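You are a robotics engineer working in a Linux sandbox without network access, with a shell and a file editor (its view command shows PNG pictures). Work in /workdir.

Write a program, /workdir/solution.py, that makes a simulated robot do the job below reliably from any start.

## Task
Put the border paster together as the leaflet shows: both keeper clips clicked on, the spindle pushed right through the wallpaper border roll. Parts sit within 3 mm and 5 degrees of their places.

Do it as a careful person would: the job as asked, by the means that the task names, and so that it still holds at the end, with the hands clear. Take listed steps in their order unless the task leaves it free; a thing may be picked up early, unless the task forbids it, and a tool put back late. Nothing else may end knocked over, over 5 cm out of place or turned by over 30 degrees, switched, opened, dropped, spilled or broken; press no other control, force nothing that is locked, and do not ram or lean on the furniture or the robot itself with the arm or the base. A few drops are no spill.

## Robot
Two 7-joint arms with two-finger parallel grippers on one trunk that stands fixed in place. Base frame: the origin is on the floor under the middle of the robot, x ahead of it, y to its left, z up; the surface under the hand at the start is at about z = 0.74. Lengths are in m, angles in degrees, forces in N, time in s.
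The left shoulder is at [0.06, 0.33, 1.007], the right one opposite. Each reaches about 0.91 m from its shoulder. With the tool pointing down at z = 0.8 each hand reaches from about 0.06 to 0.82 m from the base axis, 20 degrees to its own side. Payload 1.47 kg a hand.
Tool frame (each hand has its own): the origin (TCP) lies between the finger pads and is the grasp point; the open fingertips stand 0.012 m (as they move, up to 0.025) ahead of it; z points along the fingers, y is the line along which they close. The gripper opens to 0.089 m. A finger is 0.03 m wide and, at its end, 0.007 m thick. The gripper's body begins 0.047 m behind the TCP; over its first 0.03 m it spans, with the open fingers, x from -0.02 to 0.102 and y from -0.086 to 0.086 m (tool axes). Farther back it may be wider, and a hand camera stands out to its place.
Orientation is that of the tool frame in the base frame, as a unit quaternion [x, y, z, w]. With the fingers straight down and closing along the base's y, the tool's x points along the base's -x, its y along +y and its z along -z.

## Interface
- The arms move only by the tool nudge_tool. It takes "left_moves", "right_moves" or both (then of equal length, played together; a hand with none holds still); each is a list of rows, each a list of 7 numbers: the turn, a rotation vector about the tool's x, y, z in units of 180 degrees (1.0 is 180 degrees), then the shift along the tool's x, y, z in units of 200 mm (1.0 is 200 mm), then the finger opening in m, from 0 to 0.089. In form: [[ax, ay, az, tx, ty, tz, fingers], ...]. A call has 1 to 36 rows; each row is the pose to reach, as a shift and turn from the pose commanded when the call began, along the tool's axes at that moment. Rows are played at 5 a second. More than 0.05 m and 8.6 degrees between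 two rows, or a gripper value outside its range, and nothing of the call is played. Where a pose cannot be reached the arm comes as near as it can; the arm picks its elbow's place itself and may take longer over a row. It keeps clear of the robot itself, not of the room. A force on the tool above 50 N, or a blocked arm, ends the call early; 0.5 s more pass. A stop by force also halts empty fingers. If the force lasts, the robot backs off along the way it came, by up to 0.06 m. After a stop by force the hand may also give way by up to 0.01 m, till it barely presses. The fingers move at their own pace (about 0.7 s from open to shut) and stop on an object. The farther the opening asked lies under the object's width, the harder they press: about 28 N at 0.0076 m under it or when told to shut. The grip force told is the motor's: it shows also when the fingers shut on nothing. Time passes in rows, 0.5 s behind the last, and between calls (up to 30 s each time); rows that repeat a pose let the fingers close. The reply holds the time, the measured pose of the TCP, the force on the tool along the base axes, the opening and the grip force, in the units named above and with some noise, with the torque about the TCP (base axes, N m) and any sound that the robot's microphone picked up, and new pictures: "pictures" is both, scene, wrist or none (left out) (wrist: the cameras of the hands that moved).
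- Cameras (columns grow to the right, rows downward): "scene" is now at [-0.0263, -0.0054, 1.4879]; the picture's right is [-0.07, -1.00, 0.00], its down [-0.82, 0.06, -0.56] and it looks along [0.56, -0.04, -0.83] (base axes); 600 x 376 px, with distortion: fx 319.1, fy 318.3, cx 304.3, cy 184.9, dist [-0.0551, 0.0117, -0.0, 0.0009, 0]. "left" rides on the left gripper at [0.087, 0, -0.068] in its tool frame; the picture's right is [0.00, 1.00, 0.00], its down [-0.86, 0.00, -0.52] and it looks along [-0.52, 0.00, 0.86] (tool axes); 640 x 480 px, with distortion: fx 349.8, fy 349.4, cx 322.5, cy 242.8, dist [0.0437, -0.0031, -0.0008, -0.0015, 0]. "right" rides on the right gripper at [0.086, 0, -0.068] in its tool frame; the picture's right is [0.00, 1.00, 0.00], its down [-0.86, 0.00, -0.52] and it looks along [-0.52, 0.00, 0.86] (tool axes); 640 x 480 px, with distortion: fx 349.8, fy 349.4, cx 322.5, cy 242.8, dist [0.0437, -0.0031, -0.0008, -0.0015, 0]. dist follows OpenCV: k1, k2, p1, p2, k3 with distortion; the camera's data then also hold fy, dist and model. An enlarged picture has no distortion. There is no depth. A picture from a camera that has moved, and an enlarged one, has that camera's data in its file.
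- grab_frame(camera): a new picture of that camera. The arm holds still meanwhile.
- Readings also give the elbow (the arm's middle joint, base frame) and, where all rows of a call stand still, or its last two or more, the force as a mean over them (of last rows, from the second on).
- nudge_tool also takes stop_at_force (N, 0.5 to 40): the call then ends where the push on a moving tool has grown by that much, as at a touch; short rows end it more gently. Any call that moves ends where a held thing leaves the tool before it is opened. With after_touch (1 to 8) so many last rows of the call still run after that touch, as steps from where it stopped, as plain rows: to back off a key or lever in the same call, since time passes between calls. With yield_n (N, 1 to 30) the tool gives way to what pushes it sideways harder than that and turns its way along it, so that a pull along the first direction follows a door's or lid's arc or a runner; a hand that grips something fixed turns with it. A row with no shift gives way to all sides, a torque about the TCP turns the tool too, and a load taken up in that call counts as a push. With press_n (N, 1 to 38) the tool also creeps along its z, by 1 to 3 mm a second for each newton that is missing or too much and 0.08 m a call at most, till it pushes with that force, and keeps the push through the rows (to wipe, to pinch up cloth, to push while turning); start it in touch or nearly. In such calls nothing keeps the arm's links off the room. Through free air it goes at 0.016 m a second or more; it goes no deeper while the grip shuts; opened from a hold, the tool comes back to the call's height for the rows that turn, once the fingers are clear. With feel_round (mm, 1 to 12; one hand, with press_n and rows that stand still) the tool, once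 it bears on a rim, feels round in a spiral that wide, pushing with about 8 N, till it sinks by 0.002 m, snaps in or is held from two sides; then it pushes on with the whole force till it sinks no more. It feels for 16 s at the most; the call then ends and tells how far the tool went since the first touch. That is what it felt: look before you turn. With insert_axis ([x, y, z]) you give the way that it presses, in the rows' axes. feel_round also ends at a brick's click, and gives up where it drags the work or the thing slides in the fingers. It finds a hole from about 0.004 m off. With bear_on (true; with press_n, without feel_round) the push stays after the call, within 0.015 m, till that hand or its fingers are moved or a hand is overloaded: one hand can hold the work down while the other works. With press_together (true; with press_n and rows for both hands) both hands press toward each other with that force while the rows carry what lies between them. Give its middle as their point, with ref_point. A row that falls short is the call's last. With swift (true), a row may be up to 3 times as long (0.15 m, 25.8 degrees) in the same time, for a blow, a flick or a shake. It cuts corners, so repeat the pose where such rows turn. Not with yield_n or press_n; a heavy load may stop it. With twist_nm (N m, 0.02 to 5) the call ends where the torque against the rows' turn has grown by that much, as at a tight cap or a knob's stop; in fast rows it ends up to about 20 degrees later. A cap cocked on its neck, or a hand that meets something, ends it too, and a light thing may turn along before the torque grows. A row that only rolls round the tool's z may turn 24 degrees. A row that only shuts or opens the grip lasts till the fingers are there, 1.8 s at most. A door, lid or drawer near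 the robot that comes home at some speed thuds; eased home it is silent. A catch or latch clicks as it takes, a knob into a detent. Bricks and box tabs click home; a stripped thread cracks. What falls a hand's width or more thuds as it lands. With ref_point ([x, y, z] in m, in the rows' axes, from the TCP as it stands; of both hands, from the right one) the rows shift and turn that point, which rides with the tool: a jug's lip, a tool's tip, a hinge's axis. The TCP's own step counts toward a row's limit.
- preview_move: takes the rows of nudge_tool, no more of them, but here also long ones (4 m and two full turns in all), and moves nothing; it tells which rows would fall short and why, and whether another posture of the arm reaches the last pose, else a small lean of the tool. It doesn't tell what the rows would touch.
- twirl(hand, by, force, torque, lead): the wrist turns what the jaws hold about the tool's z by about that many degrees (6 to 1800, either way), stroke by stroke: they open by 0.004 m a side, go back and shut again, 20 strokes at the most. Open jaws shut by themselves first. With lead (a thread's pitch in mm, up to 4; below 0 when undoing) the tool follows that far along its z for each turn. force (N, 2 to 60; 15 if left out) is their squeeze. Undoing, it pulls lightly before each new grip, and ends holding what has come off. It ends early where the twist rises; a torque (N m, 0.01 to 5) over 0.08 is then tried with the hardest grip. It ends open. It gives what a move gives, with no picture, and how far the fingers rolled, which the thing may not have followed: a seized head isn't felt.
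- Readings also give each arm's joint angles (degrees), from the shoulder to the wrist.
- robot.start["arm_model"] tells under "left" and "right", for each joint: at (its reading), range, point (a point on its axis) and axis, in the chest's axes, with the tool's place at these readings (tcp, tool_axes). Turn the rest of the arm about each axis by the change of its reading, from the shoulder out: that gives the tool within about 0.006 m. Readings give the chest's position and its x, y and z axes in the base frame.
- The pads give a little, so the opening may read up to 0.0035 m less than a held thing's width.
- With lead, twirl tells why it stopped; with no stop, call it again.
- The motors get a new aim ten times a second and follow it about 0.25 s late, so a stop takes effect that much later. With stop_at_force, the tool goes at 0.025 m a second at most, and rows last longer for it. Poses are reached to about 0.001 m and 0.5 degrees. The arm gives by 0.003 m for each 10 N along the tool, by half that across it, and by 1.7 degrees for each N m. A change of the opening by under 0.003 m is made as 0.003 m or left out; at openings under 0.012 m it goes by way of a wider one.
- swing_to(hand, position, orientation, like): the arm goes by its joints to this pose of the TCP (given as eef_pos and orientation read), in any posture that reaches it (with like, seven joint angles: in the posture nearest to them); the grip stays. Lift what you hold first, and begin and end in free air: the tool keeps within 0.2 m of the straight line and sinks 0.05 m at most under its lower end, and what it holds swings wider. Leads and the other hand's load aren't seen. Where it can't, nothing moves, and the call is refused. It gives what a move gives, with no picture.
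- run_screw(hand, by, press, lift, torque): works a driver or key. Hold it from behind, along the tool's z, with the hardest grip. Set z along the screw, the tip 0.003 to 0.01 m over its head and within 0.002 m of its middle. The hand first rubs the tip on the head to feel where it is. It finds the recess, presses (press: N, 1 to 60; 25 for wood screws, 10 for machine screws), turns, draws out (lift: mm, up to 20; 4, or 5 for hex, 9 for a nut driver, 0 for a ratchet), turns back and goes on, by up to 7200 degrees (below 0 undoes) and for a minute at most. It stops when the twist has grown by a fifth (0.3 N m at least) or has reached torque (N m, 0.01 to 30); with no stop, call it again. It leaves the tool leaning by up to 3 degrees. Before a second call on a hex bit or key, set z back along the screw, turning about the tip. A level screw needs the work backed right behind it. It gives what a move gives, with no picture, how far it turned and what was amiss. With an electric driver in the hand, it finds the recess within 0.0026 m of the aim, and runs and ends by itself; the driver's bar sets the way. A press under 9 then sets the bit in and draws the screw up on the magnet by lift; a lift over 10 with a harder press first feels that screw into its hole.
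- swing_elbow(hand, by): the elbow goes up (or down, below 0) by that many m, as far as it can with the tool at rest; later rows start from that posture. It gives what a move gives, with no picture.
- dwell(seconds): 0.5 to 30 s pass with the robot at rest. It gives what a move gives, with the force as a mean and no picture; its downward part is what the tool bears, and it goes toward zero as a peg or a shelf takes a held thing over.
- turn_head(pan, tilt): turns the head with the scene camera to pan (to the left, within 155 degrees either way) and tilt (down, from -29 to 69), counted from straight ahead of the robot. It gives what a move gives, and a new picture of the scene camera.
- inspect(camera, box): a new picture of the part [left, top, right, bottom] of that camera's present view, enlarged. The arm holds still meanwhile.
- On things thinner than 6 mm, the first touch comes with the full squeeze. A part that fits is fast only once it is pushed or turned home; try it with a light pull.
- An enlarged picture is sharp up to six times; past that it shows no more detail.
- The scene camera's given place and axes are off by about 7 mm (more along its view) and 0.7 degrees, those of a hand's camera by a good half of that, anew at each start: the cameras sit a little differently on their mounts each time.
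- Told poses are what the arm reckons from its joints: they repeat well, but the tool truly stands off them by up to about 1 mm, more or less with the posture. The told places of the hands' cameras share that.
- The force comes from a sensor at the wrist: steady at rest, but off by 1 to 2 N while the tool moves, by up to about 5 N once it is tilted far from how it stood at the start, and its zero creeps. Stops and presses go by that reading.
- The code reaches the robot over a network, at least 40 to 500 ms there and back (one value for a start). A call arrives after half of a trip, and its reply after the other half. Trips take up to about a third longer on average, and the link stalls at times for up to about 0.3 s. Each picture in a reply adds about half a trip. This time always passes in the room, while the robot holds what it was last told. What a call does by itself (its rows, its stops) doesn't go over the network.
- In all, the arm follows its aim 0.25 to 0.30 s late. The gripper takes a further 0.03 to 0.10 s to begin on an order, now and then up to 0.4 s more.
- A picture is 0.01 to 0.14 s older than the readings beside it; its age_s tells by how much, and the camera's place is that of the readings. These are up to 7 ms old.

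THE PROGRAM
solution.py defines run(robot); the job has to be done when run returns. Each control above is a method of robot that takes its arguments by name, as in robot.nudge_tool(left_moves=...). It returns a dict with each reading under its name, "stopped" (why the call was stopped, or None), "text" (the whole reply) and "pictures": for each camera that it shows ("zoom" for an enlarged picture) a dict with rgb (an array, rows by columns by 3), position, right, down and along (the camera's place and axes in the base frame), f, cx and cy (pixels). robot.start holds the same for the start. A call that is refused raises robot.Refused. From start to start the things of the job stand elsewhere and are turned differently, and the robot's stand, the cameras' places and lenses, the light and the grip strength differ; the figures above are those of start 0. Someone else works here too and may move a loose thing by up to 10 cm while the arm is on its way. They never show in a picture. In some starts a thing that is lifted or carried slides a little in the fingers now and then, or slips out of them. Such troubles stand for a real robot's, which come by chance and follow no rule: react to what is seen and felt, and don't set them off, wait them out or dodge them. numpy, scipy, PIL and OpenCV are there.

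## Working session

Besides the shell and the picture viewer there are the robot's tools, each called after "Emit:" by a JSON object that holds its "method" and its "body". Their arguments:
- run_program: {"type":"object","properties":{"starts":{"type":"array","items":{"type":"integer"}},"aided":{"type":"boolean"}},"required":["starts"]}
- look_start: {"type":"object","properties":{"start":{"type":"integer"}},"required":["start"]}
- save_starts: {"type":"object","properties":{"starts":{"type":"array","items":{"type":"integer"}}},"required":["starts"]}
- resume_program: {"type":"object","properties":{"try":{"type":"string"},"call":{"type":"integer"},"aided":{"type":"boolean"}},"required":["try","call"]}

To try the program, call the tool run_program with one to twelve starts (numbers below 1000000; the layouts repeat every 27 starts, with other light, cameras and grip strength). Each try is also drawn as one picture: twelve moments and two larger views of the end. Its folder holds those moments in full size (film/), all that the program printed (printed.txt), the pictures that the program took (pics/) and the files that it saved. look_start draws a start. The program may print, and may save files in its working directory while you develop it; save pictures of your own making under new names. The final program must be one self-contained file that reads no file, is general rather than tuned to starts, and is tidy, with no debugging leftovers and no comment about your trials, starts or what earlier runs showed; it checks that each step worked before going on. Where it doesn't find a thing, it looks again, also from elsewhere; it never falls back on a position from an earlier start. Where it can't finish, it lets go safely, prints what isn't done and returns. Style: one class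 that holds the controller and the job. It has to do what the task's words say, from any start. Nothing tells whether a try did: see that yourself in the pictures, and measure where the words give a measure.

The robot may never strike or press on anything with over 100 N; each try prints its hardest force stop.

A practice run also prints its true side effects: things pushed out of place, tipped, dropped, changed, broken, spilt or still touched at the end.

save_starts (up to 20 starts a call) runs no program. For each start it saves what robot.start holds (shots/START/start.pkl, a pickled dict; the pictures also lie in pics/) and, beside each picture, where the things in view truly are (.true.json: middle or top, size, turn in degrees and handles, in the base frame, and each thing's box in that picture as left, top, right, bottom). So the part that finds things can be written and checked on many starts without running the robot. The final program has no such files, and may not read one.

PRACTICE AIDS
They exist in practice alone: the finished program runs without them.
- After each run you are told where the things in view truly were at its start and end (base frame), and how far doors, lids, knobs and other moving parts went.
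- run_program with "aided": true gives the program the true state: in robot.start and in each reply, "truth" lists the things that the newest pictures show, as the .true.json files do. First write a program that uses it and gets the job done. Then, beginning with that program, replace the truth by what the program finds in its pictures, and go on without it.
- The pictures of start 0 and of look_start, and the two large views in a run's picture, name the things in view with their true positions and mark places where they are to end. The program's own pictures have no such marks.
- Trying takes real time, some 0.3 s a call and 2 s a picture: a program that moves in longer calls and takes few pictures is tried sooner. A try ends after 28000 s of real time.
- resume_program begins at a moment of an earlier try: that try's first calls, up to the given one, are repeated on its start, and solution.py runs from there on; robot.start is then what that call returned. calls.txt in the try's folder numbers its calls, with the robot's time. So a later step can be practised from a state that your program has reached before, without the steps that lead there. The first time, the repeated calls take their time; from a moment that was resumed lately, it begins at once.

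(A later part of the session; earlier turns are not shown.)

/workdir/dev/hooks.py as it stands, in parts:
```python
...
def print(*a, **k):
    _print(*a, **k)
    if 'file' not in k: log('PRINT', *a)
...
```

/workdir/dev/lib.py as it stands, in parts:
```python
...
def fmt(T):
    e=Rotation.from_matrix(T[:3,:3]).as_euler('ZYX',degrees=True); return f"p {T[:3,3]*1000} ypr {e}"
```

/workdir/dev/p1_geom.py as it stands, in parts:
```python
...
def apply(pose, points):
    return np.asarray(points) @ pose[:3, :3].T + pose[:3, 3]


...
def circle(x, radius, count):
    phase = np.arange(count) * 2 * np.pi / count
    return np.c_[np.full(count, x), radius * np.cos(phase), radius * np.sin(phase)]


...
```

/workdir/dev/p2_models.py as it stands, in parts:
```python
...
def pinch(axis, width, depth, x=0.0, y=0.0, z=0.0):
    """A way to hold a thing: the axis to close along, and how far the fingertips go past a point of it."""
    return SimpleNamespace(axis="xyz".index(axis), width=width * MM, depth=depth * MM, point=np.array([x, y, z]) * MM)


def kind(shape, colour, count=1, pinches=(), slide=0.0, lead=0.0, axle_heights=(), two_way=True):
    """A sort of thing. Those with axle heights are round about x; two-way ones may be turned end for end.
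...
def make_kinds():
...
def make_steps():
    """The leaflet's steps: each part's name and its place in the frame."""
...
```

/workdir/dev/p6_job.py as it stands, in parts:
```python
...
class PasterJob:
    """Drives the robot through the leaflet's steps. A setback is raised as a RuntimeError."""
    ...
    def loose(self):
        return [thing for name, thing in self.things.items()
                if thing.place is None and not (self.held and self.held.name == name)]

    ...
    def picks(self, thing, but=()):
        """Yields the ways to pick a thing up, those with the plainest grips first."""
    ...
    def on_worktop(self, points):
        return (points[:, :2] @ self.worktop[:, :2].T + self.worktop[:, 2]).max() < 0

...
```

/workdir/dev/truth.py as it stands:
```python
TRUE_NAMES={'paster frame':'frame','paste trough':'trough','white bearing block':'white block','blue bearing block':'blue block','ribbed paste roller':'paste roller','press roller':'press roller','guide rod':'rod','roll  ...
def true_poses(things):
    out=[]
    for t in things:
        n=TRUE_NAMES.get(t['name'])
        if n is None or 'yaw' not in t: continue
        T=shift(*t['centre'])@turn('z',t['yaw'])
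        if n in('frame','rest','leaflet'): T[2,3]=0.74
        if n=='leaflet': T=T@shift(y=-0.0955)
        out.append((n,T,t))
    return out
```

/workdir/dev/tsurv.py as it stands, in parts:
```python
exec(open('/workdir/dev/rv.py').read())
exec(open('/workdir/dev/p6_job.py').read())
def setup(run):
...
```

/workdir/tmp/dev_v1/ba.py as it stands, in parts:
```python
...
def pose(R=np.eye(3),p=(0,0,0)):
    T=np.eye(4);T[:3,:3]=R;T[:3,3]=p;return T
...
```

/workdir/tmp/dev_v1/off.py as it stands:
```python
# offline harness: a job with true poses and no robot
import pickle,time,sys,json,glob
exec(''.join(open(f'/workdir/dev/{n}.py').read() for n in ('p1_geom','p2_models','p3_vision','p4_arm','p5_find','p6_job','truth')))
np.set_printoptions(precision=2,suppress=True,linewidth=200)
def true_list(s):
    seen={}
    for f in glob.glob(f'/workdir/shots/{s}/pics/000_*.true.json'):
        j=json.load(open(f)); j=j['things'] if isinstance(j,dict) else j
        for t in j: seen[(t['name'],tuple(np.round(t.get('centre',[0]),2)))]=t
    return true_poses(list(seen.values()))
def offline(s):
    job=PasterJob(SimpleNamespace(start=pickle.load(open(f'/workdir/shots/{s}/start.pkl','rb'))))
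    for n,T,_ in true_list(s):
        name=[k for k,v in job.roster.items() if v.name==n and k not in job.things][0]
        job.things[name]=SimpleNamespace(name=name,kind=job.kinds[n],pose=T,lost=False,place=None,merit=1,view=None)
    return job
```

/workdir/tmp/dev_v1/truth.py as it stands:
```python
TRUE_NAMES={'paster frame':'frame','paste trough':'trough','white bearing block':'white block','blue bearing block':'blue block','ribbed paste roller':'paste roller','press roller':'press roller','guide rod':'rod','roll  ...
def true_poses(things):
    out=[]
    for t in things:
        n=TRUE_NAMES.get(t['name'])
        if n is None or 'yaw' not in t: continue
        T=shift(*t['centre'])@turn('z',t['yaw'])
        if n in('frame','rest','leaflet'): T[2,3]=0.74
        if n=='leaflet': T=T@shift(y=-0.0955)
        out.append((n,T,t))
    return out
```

```bash
cd /workdir; for s in 68 71; do echo "== $s"; cat runs/015_start$s/log.txt | cut -c1-200 | grep -v "held.*off \[[-0-9., ]*\] lag" | sed -n '5,200p'; done; grep -A14 "STEP clip" runs/015_start68/log.txt | grep held | cut -c1-200
```

```text
== 68
[91]   #39 discover  new paste roller[0, 0, -1] spindle[0, 1, 0] white block 1[1, -1, 0] roll[0, 0, 0] clip 1[1, 1, 0] wiper[1, 0, 0] blue block 1[0, 0, -1] trough[1, 0, 0] pot? press roller[0, 0, -1]
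[91] STEP trough #39
[136]   took right cost 0.5 tilt 0 gaps 24/8 g 56.0 F 28.2 q [35, 8, 0, 144, 0, 27, 139]
[159]   #58 fitted 0.85/370 [0.2, 0.2, 0.2, -0.0, 0.4, -0.3] true [1, -2, 0]
[159] STEP white block 1 #58
[175]   took right cost 0.4 tilt 0 gaps 24/8 g 19.2 F 27.7 q [62, 11, 0, 140, 0, 28, -77]
[186]    #70 feel 6 stop short 57.7 [-0.8, 0.0, -0.4]
[196]    #76 feel 6 stop short 58.3 [-0.8, -0.3, 0.4]
[196]    #77 stop stopped in row 12 (right hand): it sank and bears again, or is held from two sides; the co [0.0, 0.1, 0.0]
[202]    #77 ROUND ['the right tool went since the first touch: [-0.0007, 0.0, -0.0564]', 'stopped in row 12 (right hand): it sank and bears again, or is held from two sides; the commanded pose is now
[208]   #82 fitted 0.86/151 [0.2, 0.1, 0.3, 0.0, -0.2, -0.0] true [1, -1, -1]
[208] STEP white block 2 #82
[227]   took right cost 0.6 tilt 0 gaps 24/8 g 18.8 F 28.0 q [52, -3, 0, 159, 0, 24, 79]
[238]    #96 feel 6 stop short 60.0 [0.0, 0.0, -0.2]
[256]   #107 fitted 0.95/155 [0.2, -0.5, 0.6, 0.3, -0.1, 0.1] true [1, -1, -1]
[256] STEP paste roller #107
[276]   took left cost 0.6 tilt 0 gaps 24/8 g 44.0 F 27.9 q [-2, -12, 0, 165, 0, 27, 100]
[298]   #128 fitted 0.90/271 [-0.5, 0.0, -0.9, 0.0, -0.2, -0.1] true [-1, -1, 0]
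[298] STEP blue block 2 #128
[316]   took left cost 0.9 tilt 0 gaps 24/8 g 18.8 F 27.2 q [57, 53, 0, 69, 0, 59, -34]
[328]    #142 feel 6 stop short 33.5 [-0.5, -0.3, 0.2]
[344]   #153 fitted 0.96/276 [-0.4, -0.1, 0.0, -0.3, 0.2, -0.3] true [0, 0, 0]
[344] STEP blue block 1 #153
[350]   #156 observe blue block 1 [0, 0, 0] moved pot5
[367]   took right cost 1.7 tilt 15 gaps 24/8 g 18.8 F 27.4 q [0, -10, 0, 162, -17, 40, -32]
[377]    #169 feel 6 stop short 33.6 [-0.7, -0.1, 0.1]
[387]    #175 feel 6 stop short 33.6 [-0.5, 0.0, -0.2]
[387]    #176 stop stopped in row 12 (right hand): it sank and bears again, or is held from two sides; the co [-0.4, 0.3, 0.8]
[392]    #176 ROUND ['the right tool went since the first touch: [-0.0003, -0.0005, -0.0326]', 'stopped in row 12 (right hand): it sank and bears again, or is held from two sides; the commanded pose i
[397]   #181 fitted 0.97/258 [-0.1, 0.2, -0.7, -0.7, -0.4, 0.3] true [1, 0, -1]
[397] STEP press roller #181
[406]   #185 observe press roller [1, -1, -1] moved rod4
[414]   took left cost 0.0 tilt 0 gaps 24/8 g 24.0 F 27.7 q [-4, 0, 0, 152, 0, 28, -81]
[433]   #199 fitted 0.91/241 [0.3, -0.5, -1.4, 0.0, -0.3, 0.2] true [-1, 0, -1]
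[433] STEP clip 1 #199
[452]   took left cost 1.9 tilt 0 gaps 24/8 g 18.0 F 27.6 q [67, 36, 0, 101, 0, 44, -80]
[453]    #207 stop stopped in row 3 (left hand): the held thing left the tool; the commanded pose is now the  [-0.1, 0.0, -0.2]
[455] PRINT Setback: the clip 1 slipped out of the fingers.
[455] STEP clip 1 #207
[463]   #211 TRUTH clip is 84 off, at [0.285, -0.201, 0.749] 114.0 90
[463]   #211 discover clip 1 new clip 1[0, -1, 1] unfound []
[463]   #211 observe clip 1 [0, -1, 1] moved clip 184
[463] PRINT Setback: found no way to take the clip 1.
[463] STEP clip 2 #211
[499]   took left cost 1.9 tilt 0 gaps 24/8 g 18.0 F 27.9 q [67, 51, 0, 74, 0, 55, -80]
[512]    #223 feel 28 stop short 18.0 [-0.2, -0.6, 0.5]
[524]    #230 feel 28 ran short 10.1 [-7.7, 5.6, 18.4]
[533]    #237 heard: snap
[537]    #237 feel 28 ran short 8.9 [-6.5, 3.5, 17.6]
[543]   #243 fitted 1.00/226 [0.1, 0.8, 0.6, 0.3, 0.4, -0.1] true [0, 0, 0]
[543] PRINT Setback: found no way to take the clip.
[543] SEARCH clip 1 #243
[580] PRINT Setback: found no way to take the clip.
[580] SEARCH clip 1 #246
[611] PRINT Setback: found no way to take the clip.
[611] SEARCH clip 1 #248
[642] PRINT Setback: found no way to take the clip.
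[642] SEARCH clip 1 #250
[673] PRINT Setback: found no way to take the clip.
[673] SEARCH clip 1 #252
[705] PRINT Setback: found no way to take the clip.
[705] SEARCH clip 1 #254
[736] PRINT Setback: found no way to take the clip.
[769] PRINT Not done: clip, wiper, rod, roll, spindle
[769] END cpu 868
== 71
[87]   #37 discover  new rest? unfound []
[87]   #37 discover  new paste roller[1, 0, 1] wiper[1, 0, 0] spindle[1, 1, 0] roll[0, 0, 1] blue block 1[0, 0, 0] press roller[0, -1, 0] white block 1[0, -1, 1] clip 1[0, 0, 1] trough[0, 0, 0] pot? w
[87] STEP trough #37
[140]   took right cost 1.0 tilt 0 gaps 24/8 g 56.1 F 28.1 q [-9, -8, 0, 164, 0, 23, 91]
[170]   #56 fitted 0.89/356 [-0.4, 0.2, 0.3, -0.2, 0.4, 0.2] true [0, 0, 1]
[170] STEP white block 1 #56
[190]   took right cost 0.4 tilt 0 gaps 24/8 g 18.8 F 28.2 q [10, 12, 0, 140, 0, 29, -142]
[208]    #70 feel 6 stop short 1.6 [0.1, -0.1, 0.4]
[214]   #75 fitted 0.97/146 [-0.2, 0.8, 0.7, -0.2, -0.0, -0.2] true [0, 0, 0]
[214] STEP white block 2 #75
[234]   took right cost 0.4 tilt 0 gaps 24/8 g 18.8 F 27.9 q [20, 17, 0, 132, 0, 31, -134]
[254]    #90 feel 6 ran short 2.1 [-1.7, -1.2, 3.5]
[260]   #95 fitted 0.93/158 [-0.3, 0.4, -0.0, -0.2, -0.3, -0.3] true [-1, 0, 0]
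[260] STEP paste roller #95
[280]   took right cost 0.0 tilt 0 gaps 24/8 g 43.6 F 27.5 q [62, 40, 0, 92, 0, 48, 143]
[311]   #117 fitted 0.89/261 [-0.2, 0.3, -0.5, -0.0, 0.3, -0.1] true [0, -2, 0]
[311] STEP blue block 1 #117
[322]   #122 observe blue block 1 [0, 0, 0] moved pot5
[330]   took right cost 0.9 tilt 0 gaps 24/8 g 18.8 F 27.4 q [-11, 13, 0, 136, 0, 31, 143]
[345]    #131 feel 6 stop short 1.4 [-0.4, 0.0, 0.3]
[351]   #136 fitted 0.91/297 [-0.3, 0.4, 0.6, -0.1, -0.3, -0.3] true [0, 0, 0]
[351] STEP blue block 2 #136
[369]   took right cost 0.9 tilt 0 gaps 24/8 g 18.8 F 28.3 q [-2, 34, 0, 101, 0, 45, 124]
[383]    #148 feel 6 stop short 1.9 [-0.4, 0.1, 0.2]
[390]   #153 fitted 0.94/291 [-0.2, 0.2, 0.4, -0.8, -0.4, -0.2] true [0, 0, 0]
[390] STEP press roller #153
[408]   took left cost 0.0 tilt 0 gaps 24/8 g 24.1 F 27.8 q [4, 14, 0, 132, 0, 34, -86]
[432]   #171 fitted 0.89/218 [-0.6, 0.3, -0.6, -0.0, 0.6, -0.1] true [0, -2, 0]
[432] STEP clip 1 #171
[453]   took left cost 1.9 tilt 0 gaps 24/8 g 18.2 F 27.7 q [59, 53, 0, 70, 0, 57, -118]
[465]    #183 heard: snap
[469]    #183 feel 28 ran short 8.5 [-2.7, 2.8, 13.7]
[476]   #189 fitted 0.99/228 [0.0, 0.2, 0.1, -0.1, 0.1, 0.2] true [0, 0, 1]
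[476] STEP clip 2 #189
[502] PRINT Setback: the fingers missed the clip 2.
[502] SEARCH clip 2 #198
[506]   #200 TRUTH clip is 79 off, at [0.469, -0.488, 0.746] -45.0 0
[506]   #200 discover clip 2 new pot? clip 2[0, 0, 0] unfound []
[506]   #200 observe clip 2 [0, 0, 0] moved clip 279
[506] PRINT Setback: found no way to take the clip.
[506] SEARCH clip 2 #200
[516] PRINT Setback: found no way to take the clip.
[516] SEARCH clip 2 #202
[523] PRINT Setback: found no way to take the clip.
[523] SEARCH clip 2 #204
[530] PRINT Setback: found no way to take the clip.
[530] SEARCH clip 2 #206
[538] PRINT Setback: found no way to take the clip.
[538] SEARCH clip 2 #208
[547] PRINT Setback: found no way to take the clip.
[556] PRINT Not done: clip, wiper, rod, roll, spindle
[556] END cpu 291
[453]    #207 stop stopped in row 3 (left hand): the held thing left the tool; the commanded pose is now the  [-0.1, 0.0, -0.2]
[504]   #221 held 0.98/161 slid [0.0, 0.3, -0.0] frame [-0.2, -0.8, 0.4, 0.0, 0.0, 0.1] off [-0.2, 0.7, 21.6, -0.2, -0.0, -0.2] lag [-0.3, -0.2, 0.3]
[513]   #225 held 0.99/160 slid [-0.1, -0.1, 0.3] off [0.4, -0.5, 8.8, 0.1, -0.0, -0.2] lag [-0.0, -0.1, -0.2]
[518]   #228 held 0.98/159 slid [-0.1, 0.0, 0.0] off [-0.0, -0.1, 21.5, 0.1, -0.0, -0.2] lag [-0.0, 0.1, -0.7]
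[525]   #232 held 0.98/161 slid [0.2, -0.2, -0.1] off [-0.2, 0.3, 1.3, 0.0, -0.0, -0.1] lag [-0.2, -0.5, 0.3]
[530]   #235 held 0.98/159 slid [-0.2, 0.1, 0.1] off [0.1, -0.2, 21.2, 0.2, -0.1, -0.1] lag [0.2, -0.1, -0.7]
[538]   #239 held 0.93/161 slid [0.1, -0.1, -0.1] off [-0.0, 0.6, 0.1, -0.0, 0.1, -0.2] lag [-0.5, 0.2, -0.0]
```

```bash
cd /workdir; cat dev/dry.py; cat dev/rv.py; cat dev/lib.py; ls runs/015_start68/*.pkl runs/015_start71/*.pkl | tr '\n' ' '; du -sh runs; df -h . | tail -1
```

```text
exec(open('/workdir/dev/off.py').read())
class Dry(PasterJob):
    def search(s,name):
        if name in s.things: s.things[name].lost=False
        return name in s.things
    def _x(s,name):
        if name in s.things: s.things[name].lost=False
    def fit_part(s,t,place):
        p=s.plan_fitting(t,place); t.place=p.place; s.move_frame_to(s.frame.pose); s.active=p.hand
        if p.cost>3.5 or t.name=='spindle': s.out.append(f"{t.name}:{p.hand[0]}{p.cost:.1f}")
    def set_aside(s,t,pose): s.out.append(f"ASIDE({t.name} {((pose-t.pose)[:3,3]*1000).round().astype(int).tolist()})"); t.pose=pose
    def drag_frame(s,steps):
        pinch,path=s.choose_drag(steps); new=s.frame.pose@path[-1]
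        s.out.append(f"DRAG({steps[0][0].name} {((new-s.frame.pose)[:2,3]*1000).round().astype(int).tolist()} {heading(path[-1][:,0]):.0f})"); s.move_frame_to(new)
def dry(n):
    job=offline(n); job.__class__=Dry; job.out=[]; t0=time.time()
    if 'leaflet' not in job.things:
        job.out.append('noleaflet')
    job.worktop=ConvexHull(np.vstack([apply(t.pose,t.kind.shape.corners)[:,:2] for t in job.things.values()])).equations
    miss=[k for k in job.unfound() if k not in('pot','leaflet')]
    steps=[(job.kinds[k],p) for k,p in make_steps()]; tries=0; yaw=heading(job.frame.pose[:,0])
    while steps:
        try:
            tries+=1
            if tries>4: raise RuntimeError('loops')
            if job.advance(steps): steps,tries=steps[1:],0
        except RuntimeError as e:
            job.out.append(f'FAIL[{e}]'); k,p=steps[0]; steps,tries=steps[1:],0
            for t in job.loose():
                if t.kind is k: t.place=p; job.move_frame_to(job.frame.pose); break
    print(n,f'yaw{yaw:.0f}',miss or '',*job.out,f'{time.time()-t0:.0f}s',flush=True)
for a in sys.argv[1:]: dry(int(a))
# helpers to reload a run's views
exec(open('/workdir/dev/lib.py').read())
import glob
from PIL import Image
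exec(open('/workdir/dev/truth.py').read())
K=make_kinds()
def load_run(run):
    d=glob.glob(f'/workdir/runs/{run:03d}_*')[0] if isinstance(run,int) else '/workdir/runs/'+run
    V=pickle.load(open(d+'/views.pkl','rb'))
    pics=[p for p in sorted(glob.glob(d+'/pics/*.png')) if not p.split('/')[-1].startswith('000') and 'scene' not in p]
    out={}
    for v,p in zip(V,pics):
        v['path']=p; out[v['n']]=v
    return out
def view_of(v):
    j=json.load(open(v['path'][:-4]+'.json')); j['rgb']=np.array(Image.open(v['path']).convert('RGB'))
    view=make_view(j,v['pose'],v['doubt'],v['tint'] if 'tint' in v else table_tint(dict(rgb=np.array(Image.open(v['path'].rsplit('/',1)[0]+'/000_'+v['hand']+'.png').convert('RGB'))))); view.tool=v['tool']
    view.screens=[(finger_model(v['g']),v['tool']),(link_model(v['g']),v['tool'])]
    return view
def things_of(v,key='after'):
    d=v.get(key) or v['before']
    return {n:SimpleNamespace(name=n,kind=K[k],pose=p,lost=l,place=pl or None) for n,(k,p,l,pl) in d.items()}
def draw(v,key='after',fx=1.0,flip=False):
    return overlay(view_of(v),[(t.kind.shape,t.pose) for t in things_of(v,key).values() if not t.lost and t.name!='leaflet'],fx,flip)
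if __name__=='__main__' and len(sys.argv)>2 and sys.argv[0].endswith('/rv.py'):
    V=load_run(int(sys.argv[1]) if sys.argv[1].isdigit() else sys.argv[1]); ims=[]
    for a in sys.argv[2:]:
        raw=a.endswith('r'); v=V[int(a.rstrip('r'))]
        im=view_of(v).rgb[:,:,::-1].copy() if raw else draw(v)
        cv2.putText(im,a,(5,20),0,0.6,(0,255,255),2); ims.append(im)
    grid(ims,min(2,len(ims)) if len(ims)<=4 else 3,'/workdir/tmp/v.png',1.0 if len(ims)<=4 else 0.8)
import pickle,time,sys,json
exec(''.join(open(f'/workdir/dev/{n}.py').read() for n in ('p1_geom','p2_models','p3_vision','p4_arm','p5_find')))
np.set_printoptions(precision=2,suppress=True,linewidth=200)
def overlay(view,items,fx=1,flip=True,screens=()):
    im=cv2.resize(view.rgb[:,:,::-1],None,fx=fx,fy=fx,interpolation=cv2.INTER_CUBIC)
    for k,(sh,T) in enumerate(items):
        P,_,_=seen_edges(view,sh,T,[o for j,o in enumerate(items) if j!=k]+list(screens))
        if len(P):
            for u,v in (project(view,P)[0]+0.5)*fx-0.5: cv2.circle(im,(int(u*16),int(v*16)),13,(255,0,255),-1,cv2.LINE_AA,4)
    return np.ascontiguousarray(im[::-1,::-1]) if flip else im
def grid(ims,cols,out,fx=1.0):
    ims=list(ims)
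    while len(ims)%cols: ims.append(ims[0]*0)
    g=np.vstack([np.hstack(ims[i:i+cols]) for i in range(0,len(ims),cols)])
    if fx!=1: g=cv2.resize(g,None,fx=fx,fy=fx,interpolation=cv2.INTER_CUBIC if fx>1 else cv2.INTER_AREA)
    cv2.imwrite(out,g)
def fmt(T):
    e=Rotation.from_matrix(T[:3,:3]).as_euler('ZYX',degrees=True); return f"p {T[:3,3]*1000} ypr {e}"
runs/015_start68/state_107.pkl runs/015_start68/state_128.pkl runs/015_start68/state_153.pkl runs/015_start68/state_181.pkl runs/015_start68/state_199.pkl runs/015_start68/state_207.pkl runs/015_start68/state_211.pkl runs/015_start68/state_243.pkl runs/015_start68/state_246.pkl runs/015_start68/state_248.pkl runs/015_start68/state_250.pkl runs/015_start68/state_252.pkl runs/015_start68/state_254.pkl runs/015_start68/state_39.pkl runs/015_start68/state_58.pkl runs/015_start68/state_82.pkl runs/015_start68/views.pkl runs/015_start71/state_117.pkl runs/015_start71/state_136.pkl runs/015_start71/state_153.pkl runs/015_start71/state_171.pkl runs/015_start71/state_189.pkl runs/015_start71/state_198.pkl runs/015_start71/state_200.pkl runs/015_start71/state_202.pkl runs/015_start71/state_204.pkl runs/015_start71/state_206.pkl runs/015_start71/state_208.pkl runs/015_start71/state_37.pkl runs/015_start71/state_56.pkl runs/015_start71/state_75.pkl runs/015_start71/state_95.pkl runs/015_start71/views.pkl 2.2G	runs
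/dev/vda        252G  3.9G   78G   5% /
```

```bash
cd /workdir; cat dev/p1_geom.py dev/p3_vision.py
```

```text
"""Assembles the border paster as its leaflet shows.

Every part is a small solid model. Parts are found by colour and measured by
fitting the model's edges to pictures of the hand cameras. Just above its place
a carried part and the frame are measured in the same picture, and the part is
then lowered under force watch.

Poses are 4x4 matrices in metres; the models are written down in millimetres.
"""
import itertools
from types import SimpleNamespace

import cv2
import numpy as np
from scipy.optimize import least_squares
from scipy.spatial import ConvexHull, cKDTree
from scipy.spatial.transform import Rotation

MM = 0.001
DEG = np.pi / 180
HANDS = ("left", "right")


# ---------------------------------------------------------------- poses

def shift(x=0.0, y=0.0, z=0.0):
    pose = np.eye(4)
    pose[:3, 3] = x, y, z
    return pose


def twist(vector):
    """The pose of a rotation vector followed by a shift (six numbers)."""
    pose = shift(*vector[3:])
    pose[:3, :3] = cv2.Rodrigues(np.array(vector[:3], float))[0]
    return pose


def untwist(pose):
    return np.r_[Rotation.from_matrix(pose[:3, :3]).as_rotvec(), pose[:3, 3]]


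def turn(axis, degrees):
    return twist(np.eye(6)["xyz".index(axis)] * degrees * DEG)


def inverse(pose):
    return np.linalg.inv(pose)


def apply(pose, points):
    return np.asarray(points) @ pose[:3, :3].T + pose[:3, 3]


def unit(vectors):
    return vectors / (np.linalg.norm(vectors, axis=-1, keepdims=True) + 1e-12)


def heading(vector):
    return np.arctan2(vector[1], vector[0]) / DEG


def angle(first, second):
    return np.arccos(np.clip(unit(first) @ unit(second), -1, 1)) / DEG


def at(pose, point):
    """The pose's axes, set at another point."""
    moved = pose.copy()
    moved[:3, 3] = point
    return moved


# ---------------------------------------------------------------- solid models

def box(xs, ys, zs):
    return np.array(list(itertools.product(xs, ys, zs)), float)


def bar(xs, profile):
    """A convex (y, z) profile drawn out along x."""
    return np.array([(x, y, z) for x in xs for y, z in profile], float)


def mirrored(solids, axis, middle=0.0):
    copies = [solid.copy() for solid in solids]
    for solid in copies:
        solid[:, axis] = 2 * middle - solid[:, axis]
    return solids + copies


def lathe(profile, rings=(), pose=np.eye(4)):
    """A turned piece: (x, radius) steps, and (x, radius) rings that show as edges."""
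    return SimpleNamespace(profile=np.array(profile) * MM, rings=np.array(rings).reshape(-1, 2) * MM, pose=pose)


def both_ends(half):
    return [(-x, r) for x, r in half[::-1]] + list(half)


def circle(x, radius, count):
    phase = np.arange(count) * 2 * np.pi / count
    return np.c_[np.full(count, x), radius * np.cos(phase), radius * np.sin(phase)]


def along(start, end, step):
    count = max(1, int(np.linalg.norm(end - start) / step))
    return start + np.outer((np.arange(count) + 0.5) / count, end - start)


def depth_in(shape, points):
    """How far each point lies inside the model (below zero: outside)."""
    heights = points @ shape.planes[:, :3].T + shape.planes[:, 3]
    return -np.maximum.reduceat(heights, shape.firsts, axis=1).min(axis=1)


def sharp_edges(hull, step):
    """Yields points on the hull's edges with their direction and the two faces' normals."""
    for face, neighbours in enumerate(hull.neighbors):
        for other in neighbours[neighbours > face]:
            first, second = hull.equations[face, :3], hull.equations[other, :3]
            if first @ second < 0.94:
                start, end = hull.points[np.intersect1d(hull.simplices[face], hull.simplices[other])]
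                for point in along(start, end, step):
                    yield point, unit(end - start), first, second


def skin_points(hull, step):
    points = []
    for a, b, c in hull.points[hull.simplices]:
        count = int(max(np.linalg.norm(b - a), np.linalg.norm(c - a), np.linalg.norm(c - b)) / step) + 1
        u, v = np.mgrid[:count + 1, :count + 1].reshape(2, -1) / count
        points.append((a + np.outer(u, b - a) + np.outer(v, c - a))[u + v <= 1.0001])
    return np.vstack(points)


def model(blocks=(), lathes=(), step=2.0):
    """A union of convex blocks and turned pieces, with what sight and planning need of it."""
    step *= MM
    hulls = [ConvexHull(block * MM) for block in blocks]
    edges = [edge for hull in hulls for edge in sharp_edges(hull, step)]
    for piece in lathes:
        for (x0, r0), (x1, r1) in zip(piece.profile, piece.profile[1:]):
            if x1 > x0:
                hulls.append(ConvexHull(apply(piece.pose, np.vstack([circle(x0, r0, 16), circle(x1, r1, 16)]))))
    planes = [np.unique(hull.equations.round(7), axis=0) for hull in hulls]
    shape = SimpleNamespace(solids=[hull.points for hull in hulls], planes=np.vstack(planes), lathes=lathes, step=step,
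                            firsts=np.cumsum([0] + [len(rows) for rows in planes[:-1]]))
    points, ways = [], []
    if edges:
        point, way, first, second = map(np.array, zip(*edges))
        free = np.ones(len(point), bool)
        for a, b in ((first, second), (second, first)):
            on_face = unit(a * np.sum(a * b, axis=1, keepdims=True) - b)
            free &= depth_in(shape, point + (0.1 * a + 0.2 * on_face) * MM) < 0
        points.append(point[free])
        ways.append(way[free])
    for piece in lathes:
        for x, radius in piece.rings:
            ring = circle(x, radius, max(12, int(2 * np.pi * radius / step)))
            points.append(apply(piece.pose, ring))
            ways.append(unit(np.cross([1, 0, 0], ring)) @ piece.pose[:3, :3].T)
    shape.edge_points, shape.edge_ways = np.vstack(points), np.vstack(ways)
    skin = np.vstack([skin_points(hull, 2 * MM if step < 4 * MM else step) for hull in hulls])
    shape.skin = skin[np.unique((skin / (3 * MM)).round(), axis=0, return_index=True)[1]]
    shape.corners = np.vstack(shape.solids)
    shape.bounds = np.array([[shape.corners.min(axis=0), shape.corners.max(axis=0)]])
    shape.radius = np.linalg.norm(shape.corners, axis=1).max()
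    return shape




# ---------------------------------------------------------------- pictures

SHARP, ROUGH = 4, 18


def make_view(picture, pose, doubt, tint):
    """A picture without distortion, its camera's pose, by how many pixels that may mislead, and the table's tint."""
    lens = np.array([[picture["f"], 0, picture["cx"]], [0, picture.get("fy", picture["f"]), picture["cy"]], [0, 0, 1]])
    rgb = np.ascontiguousarray(picture["rgb"])
    source = cv2.initUndistortRectifyMap(lens, np.array(picture.get("dist", [0] * 5), float), None, lens,
                                         rgb.shape[1::-1], cv2.CV_32FC2)[0]
    valid = np.all((source > 3) & (source < np.array(rgb.shape[1::-1]) - 4), axis=2)
    rgb = cv2.remap(rgb, source, None, cv2.INTER_CUBIC, borderMode=cv2.BORDER_REPLICATE)
    return SimpleNamespace(rgb=rgb, valid=valid, lens=lens, pose=pose, screens=[], layers={}, doubt=doubt, tint=tint)


def told_pose(picture):
    pose = shift(*picture["position"])
    pose[:3, :3] = Rotation.from_matrix(np.array([picture[key] for key in ("right", "down", "along")]).T).as_matrix()
    return pose


def project(view, points):
    """Pixels and depths of points."""
    local = (np.atleast_2d(points) - view.pose[:3, 3]) @ view.pose[:3, :3]
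    depth = np.maximum(local[:, 2], 5 * MM)
    return local[:, :2] / depth[:, None] * view.lens.diagonal()[:2] + view.lens[:2, 2], depth


def rays(view, pixels):
    flat = (np.atleast_2d(pixels) - view.lens[:2, 2]) / view.lens.diagonal()[:2]
    return unit(np.c_[flat, np.ones(len(flat))]) @ view.pose[:3, :3].T


def on_level(view, pixels, height):
    ray = rays(view, pixels)
    return view.pose[:3, 3] + ray * (height - view.pose[2, 3]) / np.minimum(ray[:, 2:], -0.05)


def in_picture(view, points):
    column, row = np.clip(project(view, points)[0], 0, np.array(view.valid.shape[::-1]) - 1).round().astype(int).T
    return view.valid[row, column]


def hidden(eye, points, shape, pose, margin=-0.15 * MM):
    """Which of the points the model hides from the eye."""
    local = inverse(pose)
    points, eye = apply(local, points), apply(local, eye)
    sight = unit(eye - points)
    near = np.linalg.norm(np.cross(sight, points), axis=1) < shape.radius + 5 * MM
    result = np.zeros(len(points), bool)
    if near.any():
        planes = shape.planes.astype(np.float32)
        height = points[near].astype(np.float32) @ planes[:, :3].T + planes[:, 3] - np.float32(margin)
        rate = (eye - points[near]).astype(np.float32) @ planes[:, :3].T
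        rate[np.abs(rate) < 1e-9] = 1e-9
        crossing = -height / rate
        enter = np.maximum.reduceat(np.where(rate < 0, crossing, 0), shape.firsts, axis=1)
        leave = np.minimum.reduceat(np.where(rate > 0, crossing, 1), shape.firsts, axis=1)
        result[near] = (np.maximum(enter, 0) < np.minimum(leave, 1)).any(axis=1)
    return result


def seen_edges(view, shape, pose, screens=()):
    """Points on the edges and outlines that the view should show, their directions, and how vague they are."""
    eye = view.pose[:3, 3]
    points, ways, haze = [shape.edge_points], [shape.edge_ways], [0.0] * len(shape.edge_points)
    for piece in shape.lathes:
        local = apply(inverse(pose @ piece.pose), eye)
        for (x0, r0), (x1, r1) in zip(piece.profile, piece.profile[1:]):
            if x1 - x0 < 3 * MM:
                continue
            cosine = (r0 + (r1 - r0) / (x1 - x0) * (local[0] - x0)) / np.hypot(*local[1:])
            for side in (-1, 1) if abs(cosine) < 1 else ():
                phase = np.arctan2(local[2], local[1]) + side * np.arccos(cosine)
                ends = apply(piece.pose, [(x, r * np.cos(phase), r * np.sin(phase)) for x, r in ((x0, r0), (x1, r1))])
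                points.append(along(*ends, shape.step))
                ways.append(np.tile(unit(ends[1] - ends[0]), (len(points[-1]), 1)))
                haze += [0.22 * r0 if r0 < STEEL_RADIUS * MM else 0.0] * len(points[-1])
    points, ways = apply(pose, np.vstack(points)), np.vstack(ways) @ pose[:3, :3].T
    keep = in_picture(view, points)
    keep &= np.linalg.norm(np.cross(unit(points - eye), ways), axis=1) > 0.2
    keep[keep] = ~hidden(eye, points[keep], shape, pose)
    for other, other_pose in list(screens) + view.screens:
        keep[keep] = ~hidden(eye, points[keep], other, other_pose, 0.3 * MM)
    return points[keep], ways[keep], np.array(haze)[keep]


def softened(view, blur):
    """The picture as lightness and two colour channels, blurred."""
    if blur not in view.layers:
        lab = cv2.cvtColor(view.rgb.astype(np.float32) / 255, cv2.COLOR_RGB2Lab)
        view.layers[blur] = cv2.GaussianBlur(lab * np.float32([1, 1.3, 1.3]), (0, 0), blur)
    return view.layers[blur]


def edge_matches(view, points, ways, haze, reach):
    """Looks across each edge for the nearest clear step in the picture."""
    pixels, depth = project(view, points)
    tangent = unit(project(view, points + ways * 0.1 * MM)[0] - pixels)
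    normal = tangent[:, ::-1] * [1, -1]
    size = np.median(depth) / view.lens[0, 0]
    spans = np.maximum(2.5, np.hypot(reach, 1.5 * haze) / size)
    span = spans.max()
    stride = 2 ** max(0, int(np.ceil(np.log2(span / 7))))
    offsets = np.arange(-int(span / stride) - 2, int(span / stride) + 3) * stride
    image = softened(view, 0.6 * stride)
    profile = 0
    for aside in (-1.5, 0, 1.5):
        spots = pixels[:, None] + normal[:, None] * offsets[:, None] + tangent[:, None] * aside * stride
        profile = profile + cv2.remap(image, spots.astype(np.float32), None, cv2.INTER_LINEAR,
                                      borderMode=cv2.BORDER_REPLICATE) / 3
    slope = np.linalg.norm(profile[:, 2:] - profile[:, :-2], axis=2)
    before, middle, after = slope[:, :-2], slope[:, 1:-1], slope[:, 2:]
    place = offsets[2:-2] + stride * np.clip(0.5 * (before - after) / np.minimum(before - 2 * middle + after, -1e-6), -1, 1)
    merit = np.where((middle >= before) & (middle >= after), middle ** 2 / (middle ** 2 + 36), 0)
    best = np.argmax(merit * np.exp(-(place / spans[:, None]) ** 2), axis=1)
    rows = np.arange(len(points))
    found = pixels + normal * place[rows, best, None]
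    # The edge found lies in a plane through the eye; a point's miss is its distance from that plane.
    across = unit(np.cross(rays(view, found), rays(view, found + tangent)))
    return SimpleNamespace(points=points, ways=ways, across=across, eye=np.tile(view.pose[:3, 3], (len(points), 1)),
                           weight=merit[rows, best], noise=np.hypot(np.hypot(0.12 * MM, 0.35 * size), haze))


def gather_matches(views, shape, pose, reach, screens=()):
    matches = []
    for view in views:
        points, ways, haze = seen_edges(view, shape, pose, screens)
        if len(points):
            matches.append(edge_matches(view, points, ways, haze, reach))
    if not matches:
        return None
    return SimpleNamespace(**{key: np.concatenate([getattr(match, key) for match in matches])
                              for key in vars(matches[0])})


def fit_edges(views, shape, pose, spread, reach, screens=(), axes=None, change=np.zeros(6)):
    """Fits a model's pose to pictures.

    spread tells how far the pose may be off: turns about and shifts along axes
    (those of the base, at the model, if none are given). The result's share is
    the part of the model's visible edges that the pictures bear out.
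    """
    axes = shift(*pose[:3, 3]) if axes is None else axes
    body = inverse(axes) @ pose
    prior = 1 / np.asarray(spread, float) ** 2
    reaches = [reach * 0.6 ** step for step in range(9) if reach * 0.6 ** step > 0.6 * MM] + [0.6 * MM] * 2
    for reach in reaches:
        pose = axes @ twist(change) @ body
        match = gather_matches(views, shape, pose, reach, screens)
        if match is None or len(match.points) < 10:
            return SimpleNamespace(pose=pose, share=0.0, count=0, doubt=np.asarray(spread))
        points = apply(inverse(axes @ twist(change)), match.points)
        across, eye = match.across @ axes[:3, :3], apply(inverse(axes), match.eye)
        for width in (0.8, 0.6, 0.4, 0.3):
            moved = apply(twist(change), points)
            miss = np.sum((moved - eye) * across, axis=1)
            scale = np.maximum(match.noise * 1.5, reach * width)
            # Neighbouring points err together, so each counts for a fraction only.
            weight = 0.1 * match.weight / (1 + (miss / scale) ** 2) ** 2 / scale ** 2
            slopes = np.c_[np.cross(moved - change[3:], across), across]
            normal = slopes.T @ (slopes * weight[:, None]) + np.diag(prior)
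            change = change - np.linalg.solve(normal, slopes.T @ (weight * miss) + prior * change)
    # The few edges at the ends of a long part count for more than the many along it.
    lengthwise = np.abs(match.ways @ pose[:3, 0]) > 0.7
    counts = np.where(lengthwise, lengthwise.sum(), len(miss) - lengthwise.sum())
    share = np.average((np.abs(miss) < 2.5 * match.noise) & (match.weight > 0.15), weights=(counts + 10.0) ** -0.5)
    return SimpleNamespace(pose=axes @ twist(change) @ body, share=share, count=len(miss),
                           doubt=np.sqrt(np.linalg.inv(normal).diagonal()))


def best_fit(views, shape, pose, spread, reach, screens, nudges, axes=None):
    """The best of fits begun at the pose and beside it, as one edge is easily taken for the next."""
    best = fit_edges(views, shape, pose, spread, reach, screens, axes)
    for nudge, side in itertools.product(nudges, (1, -1)):
        if best.share > 0.93:
            break
        fit = fit_edges(views, shape, pose, spread, reach, screens, axes, side * np.array(nudge) * ([DEG] * 3 + [MM] * 3))
        if fit.share > best.share + 0.015 and fit.count > 0.7 * best.count:
            best = fit
    return best
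```

```bash
cd /workdir; cat dev/off.py; cat > dev/st.py <<'EOF'
# load a saved state into a job without robot
exec(open('/workdir/dev/lib.py').read()); exec(open('/workdir/dev/p6_job.py').read())
def load_state(run, n):
    d, left, _ = pickle.load(open(f'/workdir/runs/{run}/state_{n}.pkl', 'rb'))
    job = PasterJob.__new__(PasterJob); vars(job).update(d)
    old = job.kinds; job.kinds = make_kinds()
    job.roster = {n: job.kinds[k.name] for n, k in job.roster.items()}
    for t in job.things.values(): t.kind = job.kinds[t.kind.name]
    return job, [(job.kinds[k], p) for k, p in make_steps()][-left:]
def plan_picture(job, out='/workdir/tmp/v.png', extra=(), s=900):
    im = np.full((int(0.95 * s), int(1.4 * s), 3), 255, np.uint8)
    px = lambda p: np.c_[(0.7 - p[:, 1]) * s, (1.0 - p[:, 0]) * s]
    for t in list(job.things.values()) + list(extra):
        for so in t.kind.shape.solids: cv2.polylines(im, [cv2.convexHull(px(apply(t.pose, so)).astype(np.int32))], True, (0, 0, 255) if t.lost else (0, 0, 0), 1)
        cv2.putText(im, t.name, tuple(px(t.pose[None, :3, 3])[0].astype(int).tolist()), 0, 0.4, (200, 0, 0))
    for a in job.arms.values(): cv2.circle(im, tuple(px(a.points[:1])[0].astype(int).tolist()), 6, (0, 150, 0), -1)
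    g = np.array([(x, y) for x in np.arange(0, 1, .02) for y in np.arange(-.7, .7, .02)])
    for p in g:
        if job.worktop is not None and job.on_worktop(p[None]): cv2.circle(im, tuple(px(p[None])[0].astype(int).tolist()), 1, (180, 180, 180), -1)
    cv2.imwrite(out, im)
EOF
cat > /tmp/a.py <<'EOF'
exec(open('/workdir/dev/st.py').read())
for run,n in (('015_start68',243),('015_start71',200)):
    job,steps=load_state(run,n)
    for t in job.loose():
        if t.kind.name in('clip','pot'): print(t.name,fmt(t.pose),t.lost)
    t=[t for t in job.loose() if t.kind.name=='clip'][0]
    ps=list(job.picks(t)); print(len(ps),[(p.hand,round(p.cost,1),p.pinch.axis) for p in ps[:8]], job.barred)
    plan_picture(job,f'/workdir/tmp/p{n}.png',s=600)
cv2.imwrite('/workdir/tmp/v.png',np.hstack([cv2.imread(f'/workdir/tmp/p{n}.png') for n in (243,200)]))
EOF
python3 /tmp/a.py
```

```text
# offline harness: a job with true poses and no robot
import pickle,time,sys,json,glob
exec(''.join(open(f'/workdir/dev/{n}.py').read() for n in ('p1_geom','p2_models','p3_vision','p4_arm','p5_find','p6_job','truth')))
np.set_printoptions(precision=2,suppress=True,linewidth=200)
def true_list(s):
    seen={}
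    for f in glob.glob(f'/workdir/shots/{s}/pics/000_*.true.json'):
        j=json.load(open(f)); j=j['things'] if isinstance(j,dict) else j
        for t in j: seen[(t['name'],tuple(np.round(t.get('centre',[0]),2)))]=t
    return true_poses(list(seen.values()))
def offline(s):
    job=PasterJob(SimpleNamespace(start=pickle.load(open(f'/workdir/shots/{s}/start.pkl','rb'))))
    for n,T,_ in true_list(s):
        name=[k for k,v in job.roster.items() if v.name==n and k not in job.things][0]
        job.things[name]=SimpleNamespace(name=name,kind=job.kinds[n],pose=T,lost=False,place=None,merit=1,view=None)
    return job
clip 1 p [ 284.83 -202.25  749.47] ypr [-63.28  89.99 163.73] True
pot p [ 397.04 -460.16  755.44] ypr [24.97  0.    0.01] False
330 [('left', np.float64(0.0), 2), ('right', np.float64(0.0), 2), ('left', np.float64(0.0), 2), ('right', np.float64(0.0), 2), ('left', np.float64(0.3), 2), ('right', np.float64(0.3), 2), ('left', np.float64(0.3), 2), ('right', np.float64(0.3), 2)] []
pot p [ 497.08 -511.16  755.69] ypr [70.    0.   -0.01] False
clip 2 p [ 469.34 -488.12  746.46] ypr [135.01   0.02  -0.  ] True
0 [] []
```

View /workdir/tmp/v.png

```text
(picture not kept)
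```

```bash
cd /workdir; python3 dev/rv.py 015_start71 194 200 && cp tmp/v.png tmp/a.png; python3 dev/rv.py 015_start68 211 246 && python3 -c "
import cv2,numpy as np
cv2.imwrite('tmp/v.png',np.vstack([cv2.imread('tmp/a.png'),cv2.imread('tmp/v.png')]))" || python3 - <<'EOF'
import pickle
for s in (71,68): print([v['n'] for v in pickle.load(open(f'/workdir/runs/015_start{s}/views.pkl','rb'))][-16:])
EOF
```

```text
[153, 157, 164, 167, 171, 174, 181, 185, 189, 193, 200, 202, 204, 206, 208, 210]
[202, 211, 214, 221, 225, 228, 232, 235, 239, 243, 246, 248, 250, 252, 254, 256]Traceback (most recent call last):
  File "/workdir/dev/rv.py", line 28, in <module>
    raw=a.endswith('r'); v=V[int(a.rstrip('r'))]
                           ~^^^^^^^^^^^^^^^^^^^^
KeyError: 194
Traceback (most recent call last):
  File "<string>", line 3, in <module>
    cv2.imwrite('tmp/v.png',np.vstack([cv2.imread('tmp/a.png'),cv2.imread('tmp/v.png')]))
                            ~~~~~~~~~^^^^^^^^^^^^^^^^^^^^^^^^^^^^^^^^^^^^^^^^^^^^^^^^^^^
ValueError: all the input array dimensions except for the concatenation axis must match exactly, but along dimension 1, the array at index 0 has size 1920 and the array at index 1 has size 1280
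```

```bash
cd /workdir; python3 dev/rv.py 015_start71 193 200 && cp tmp/v.png tmp/a.png; python3 dev/rv.py 015_start68 211 246 && python3 -c "
import cv2,numpy as np
cv2.imwrite('tmp/v.png',np.vstack([cv2.imread('tmp/a.png'),cv2.imread('tmp/v.png')]))"; sed -n 192,201p runs/015_start71/calls.txt | cut -c1-200
```

```text
192 488.4 s nudge_tool
193 488.8 s grab_frame
194 492.6 s nudge_tool
195 496.4 s nudge_tool
196 498.2 s nudge_tool
197 500.1 s nudge_tool
198 501.7 s nudge_tool
199 505.7 s swing_to
200 506.2 s grab_frame
201 515.7 s swing_to
```

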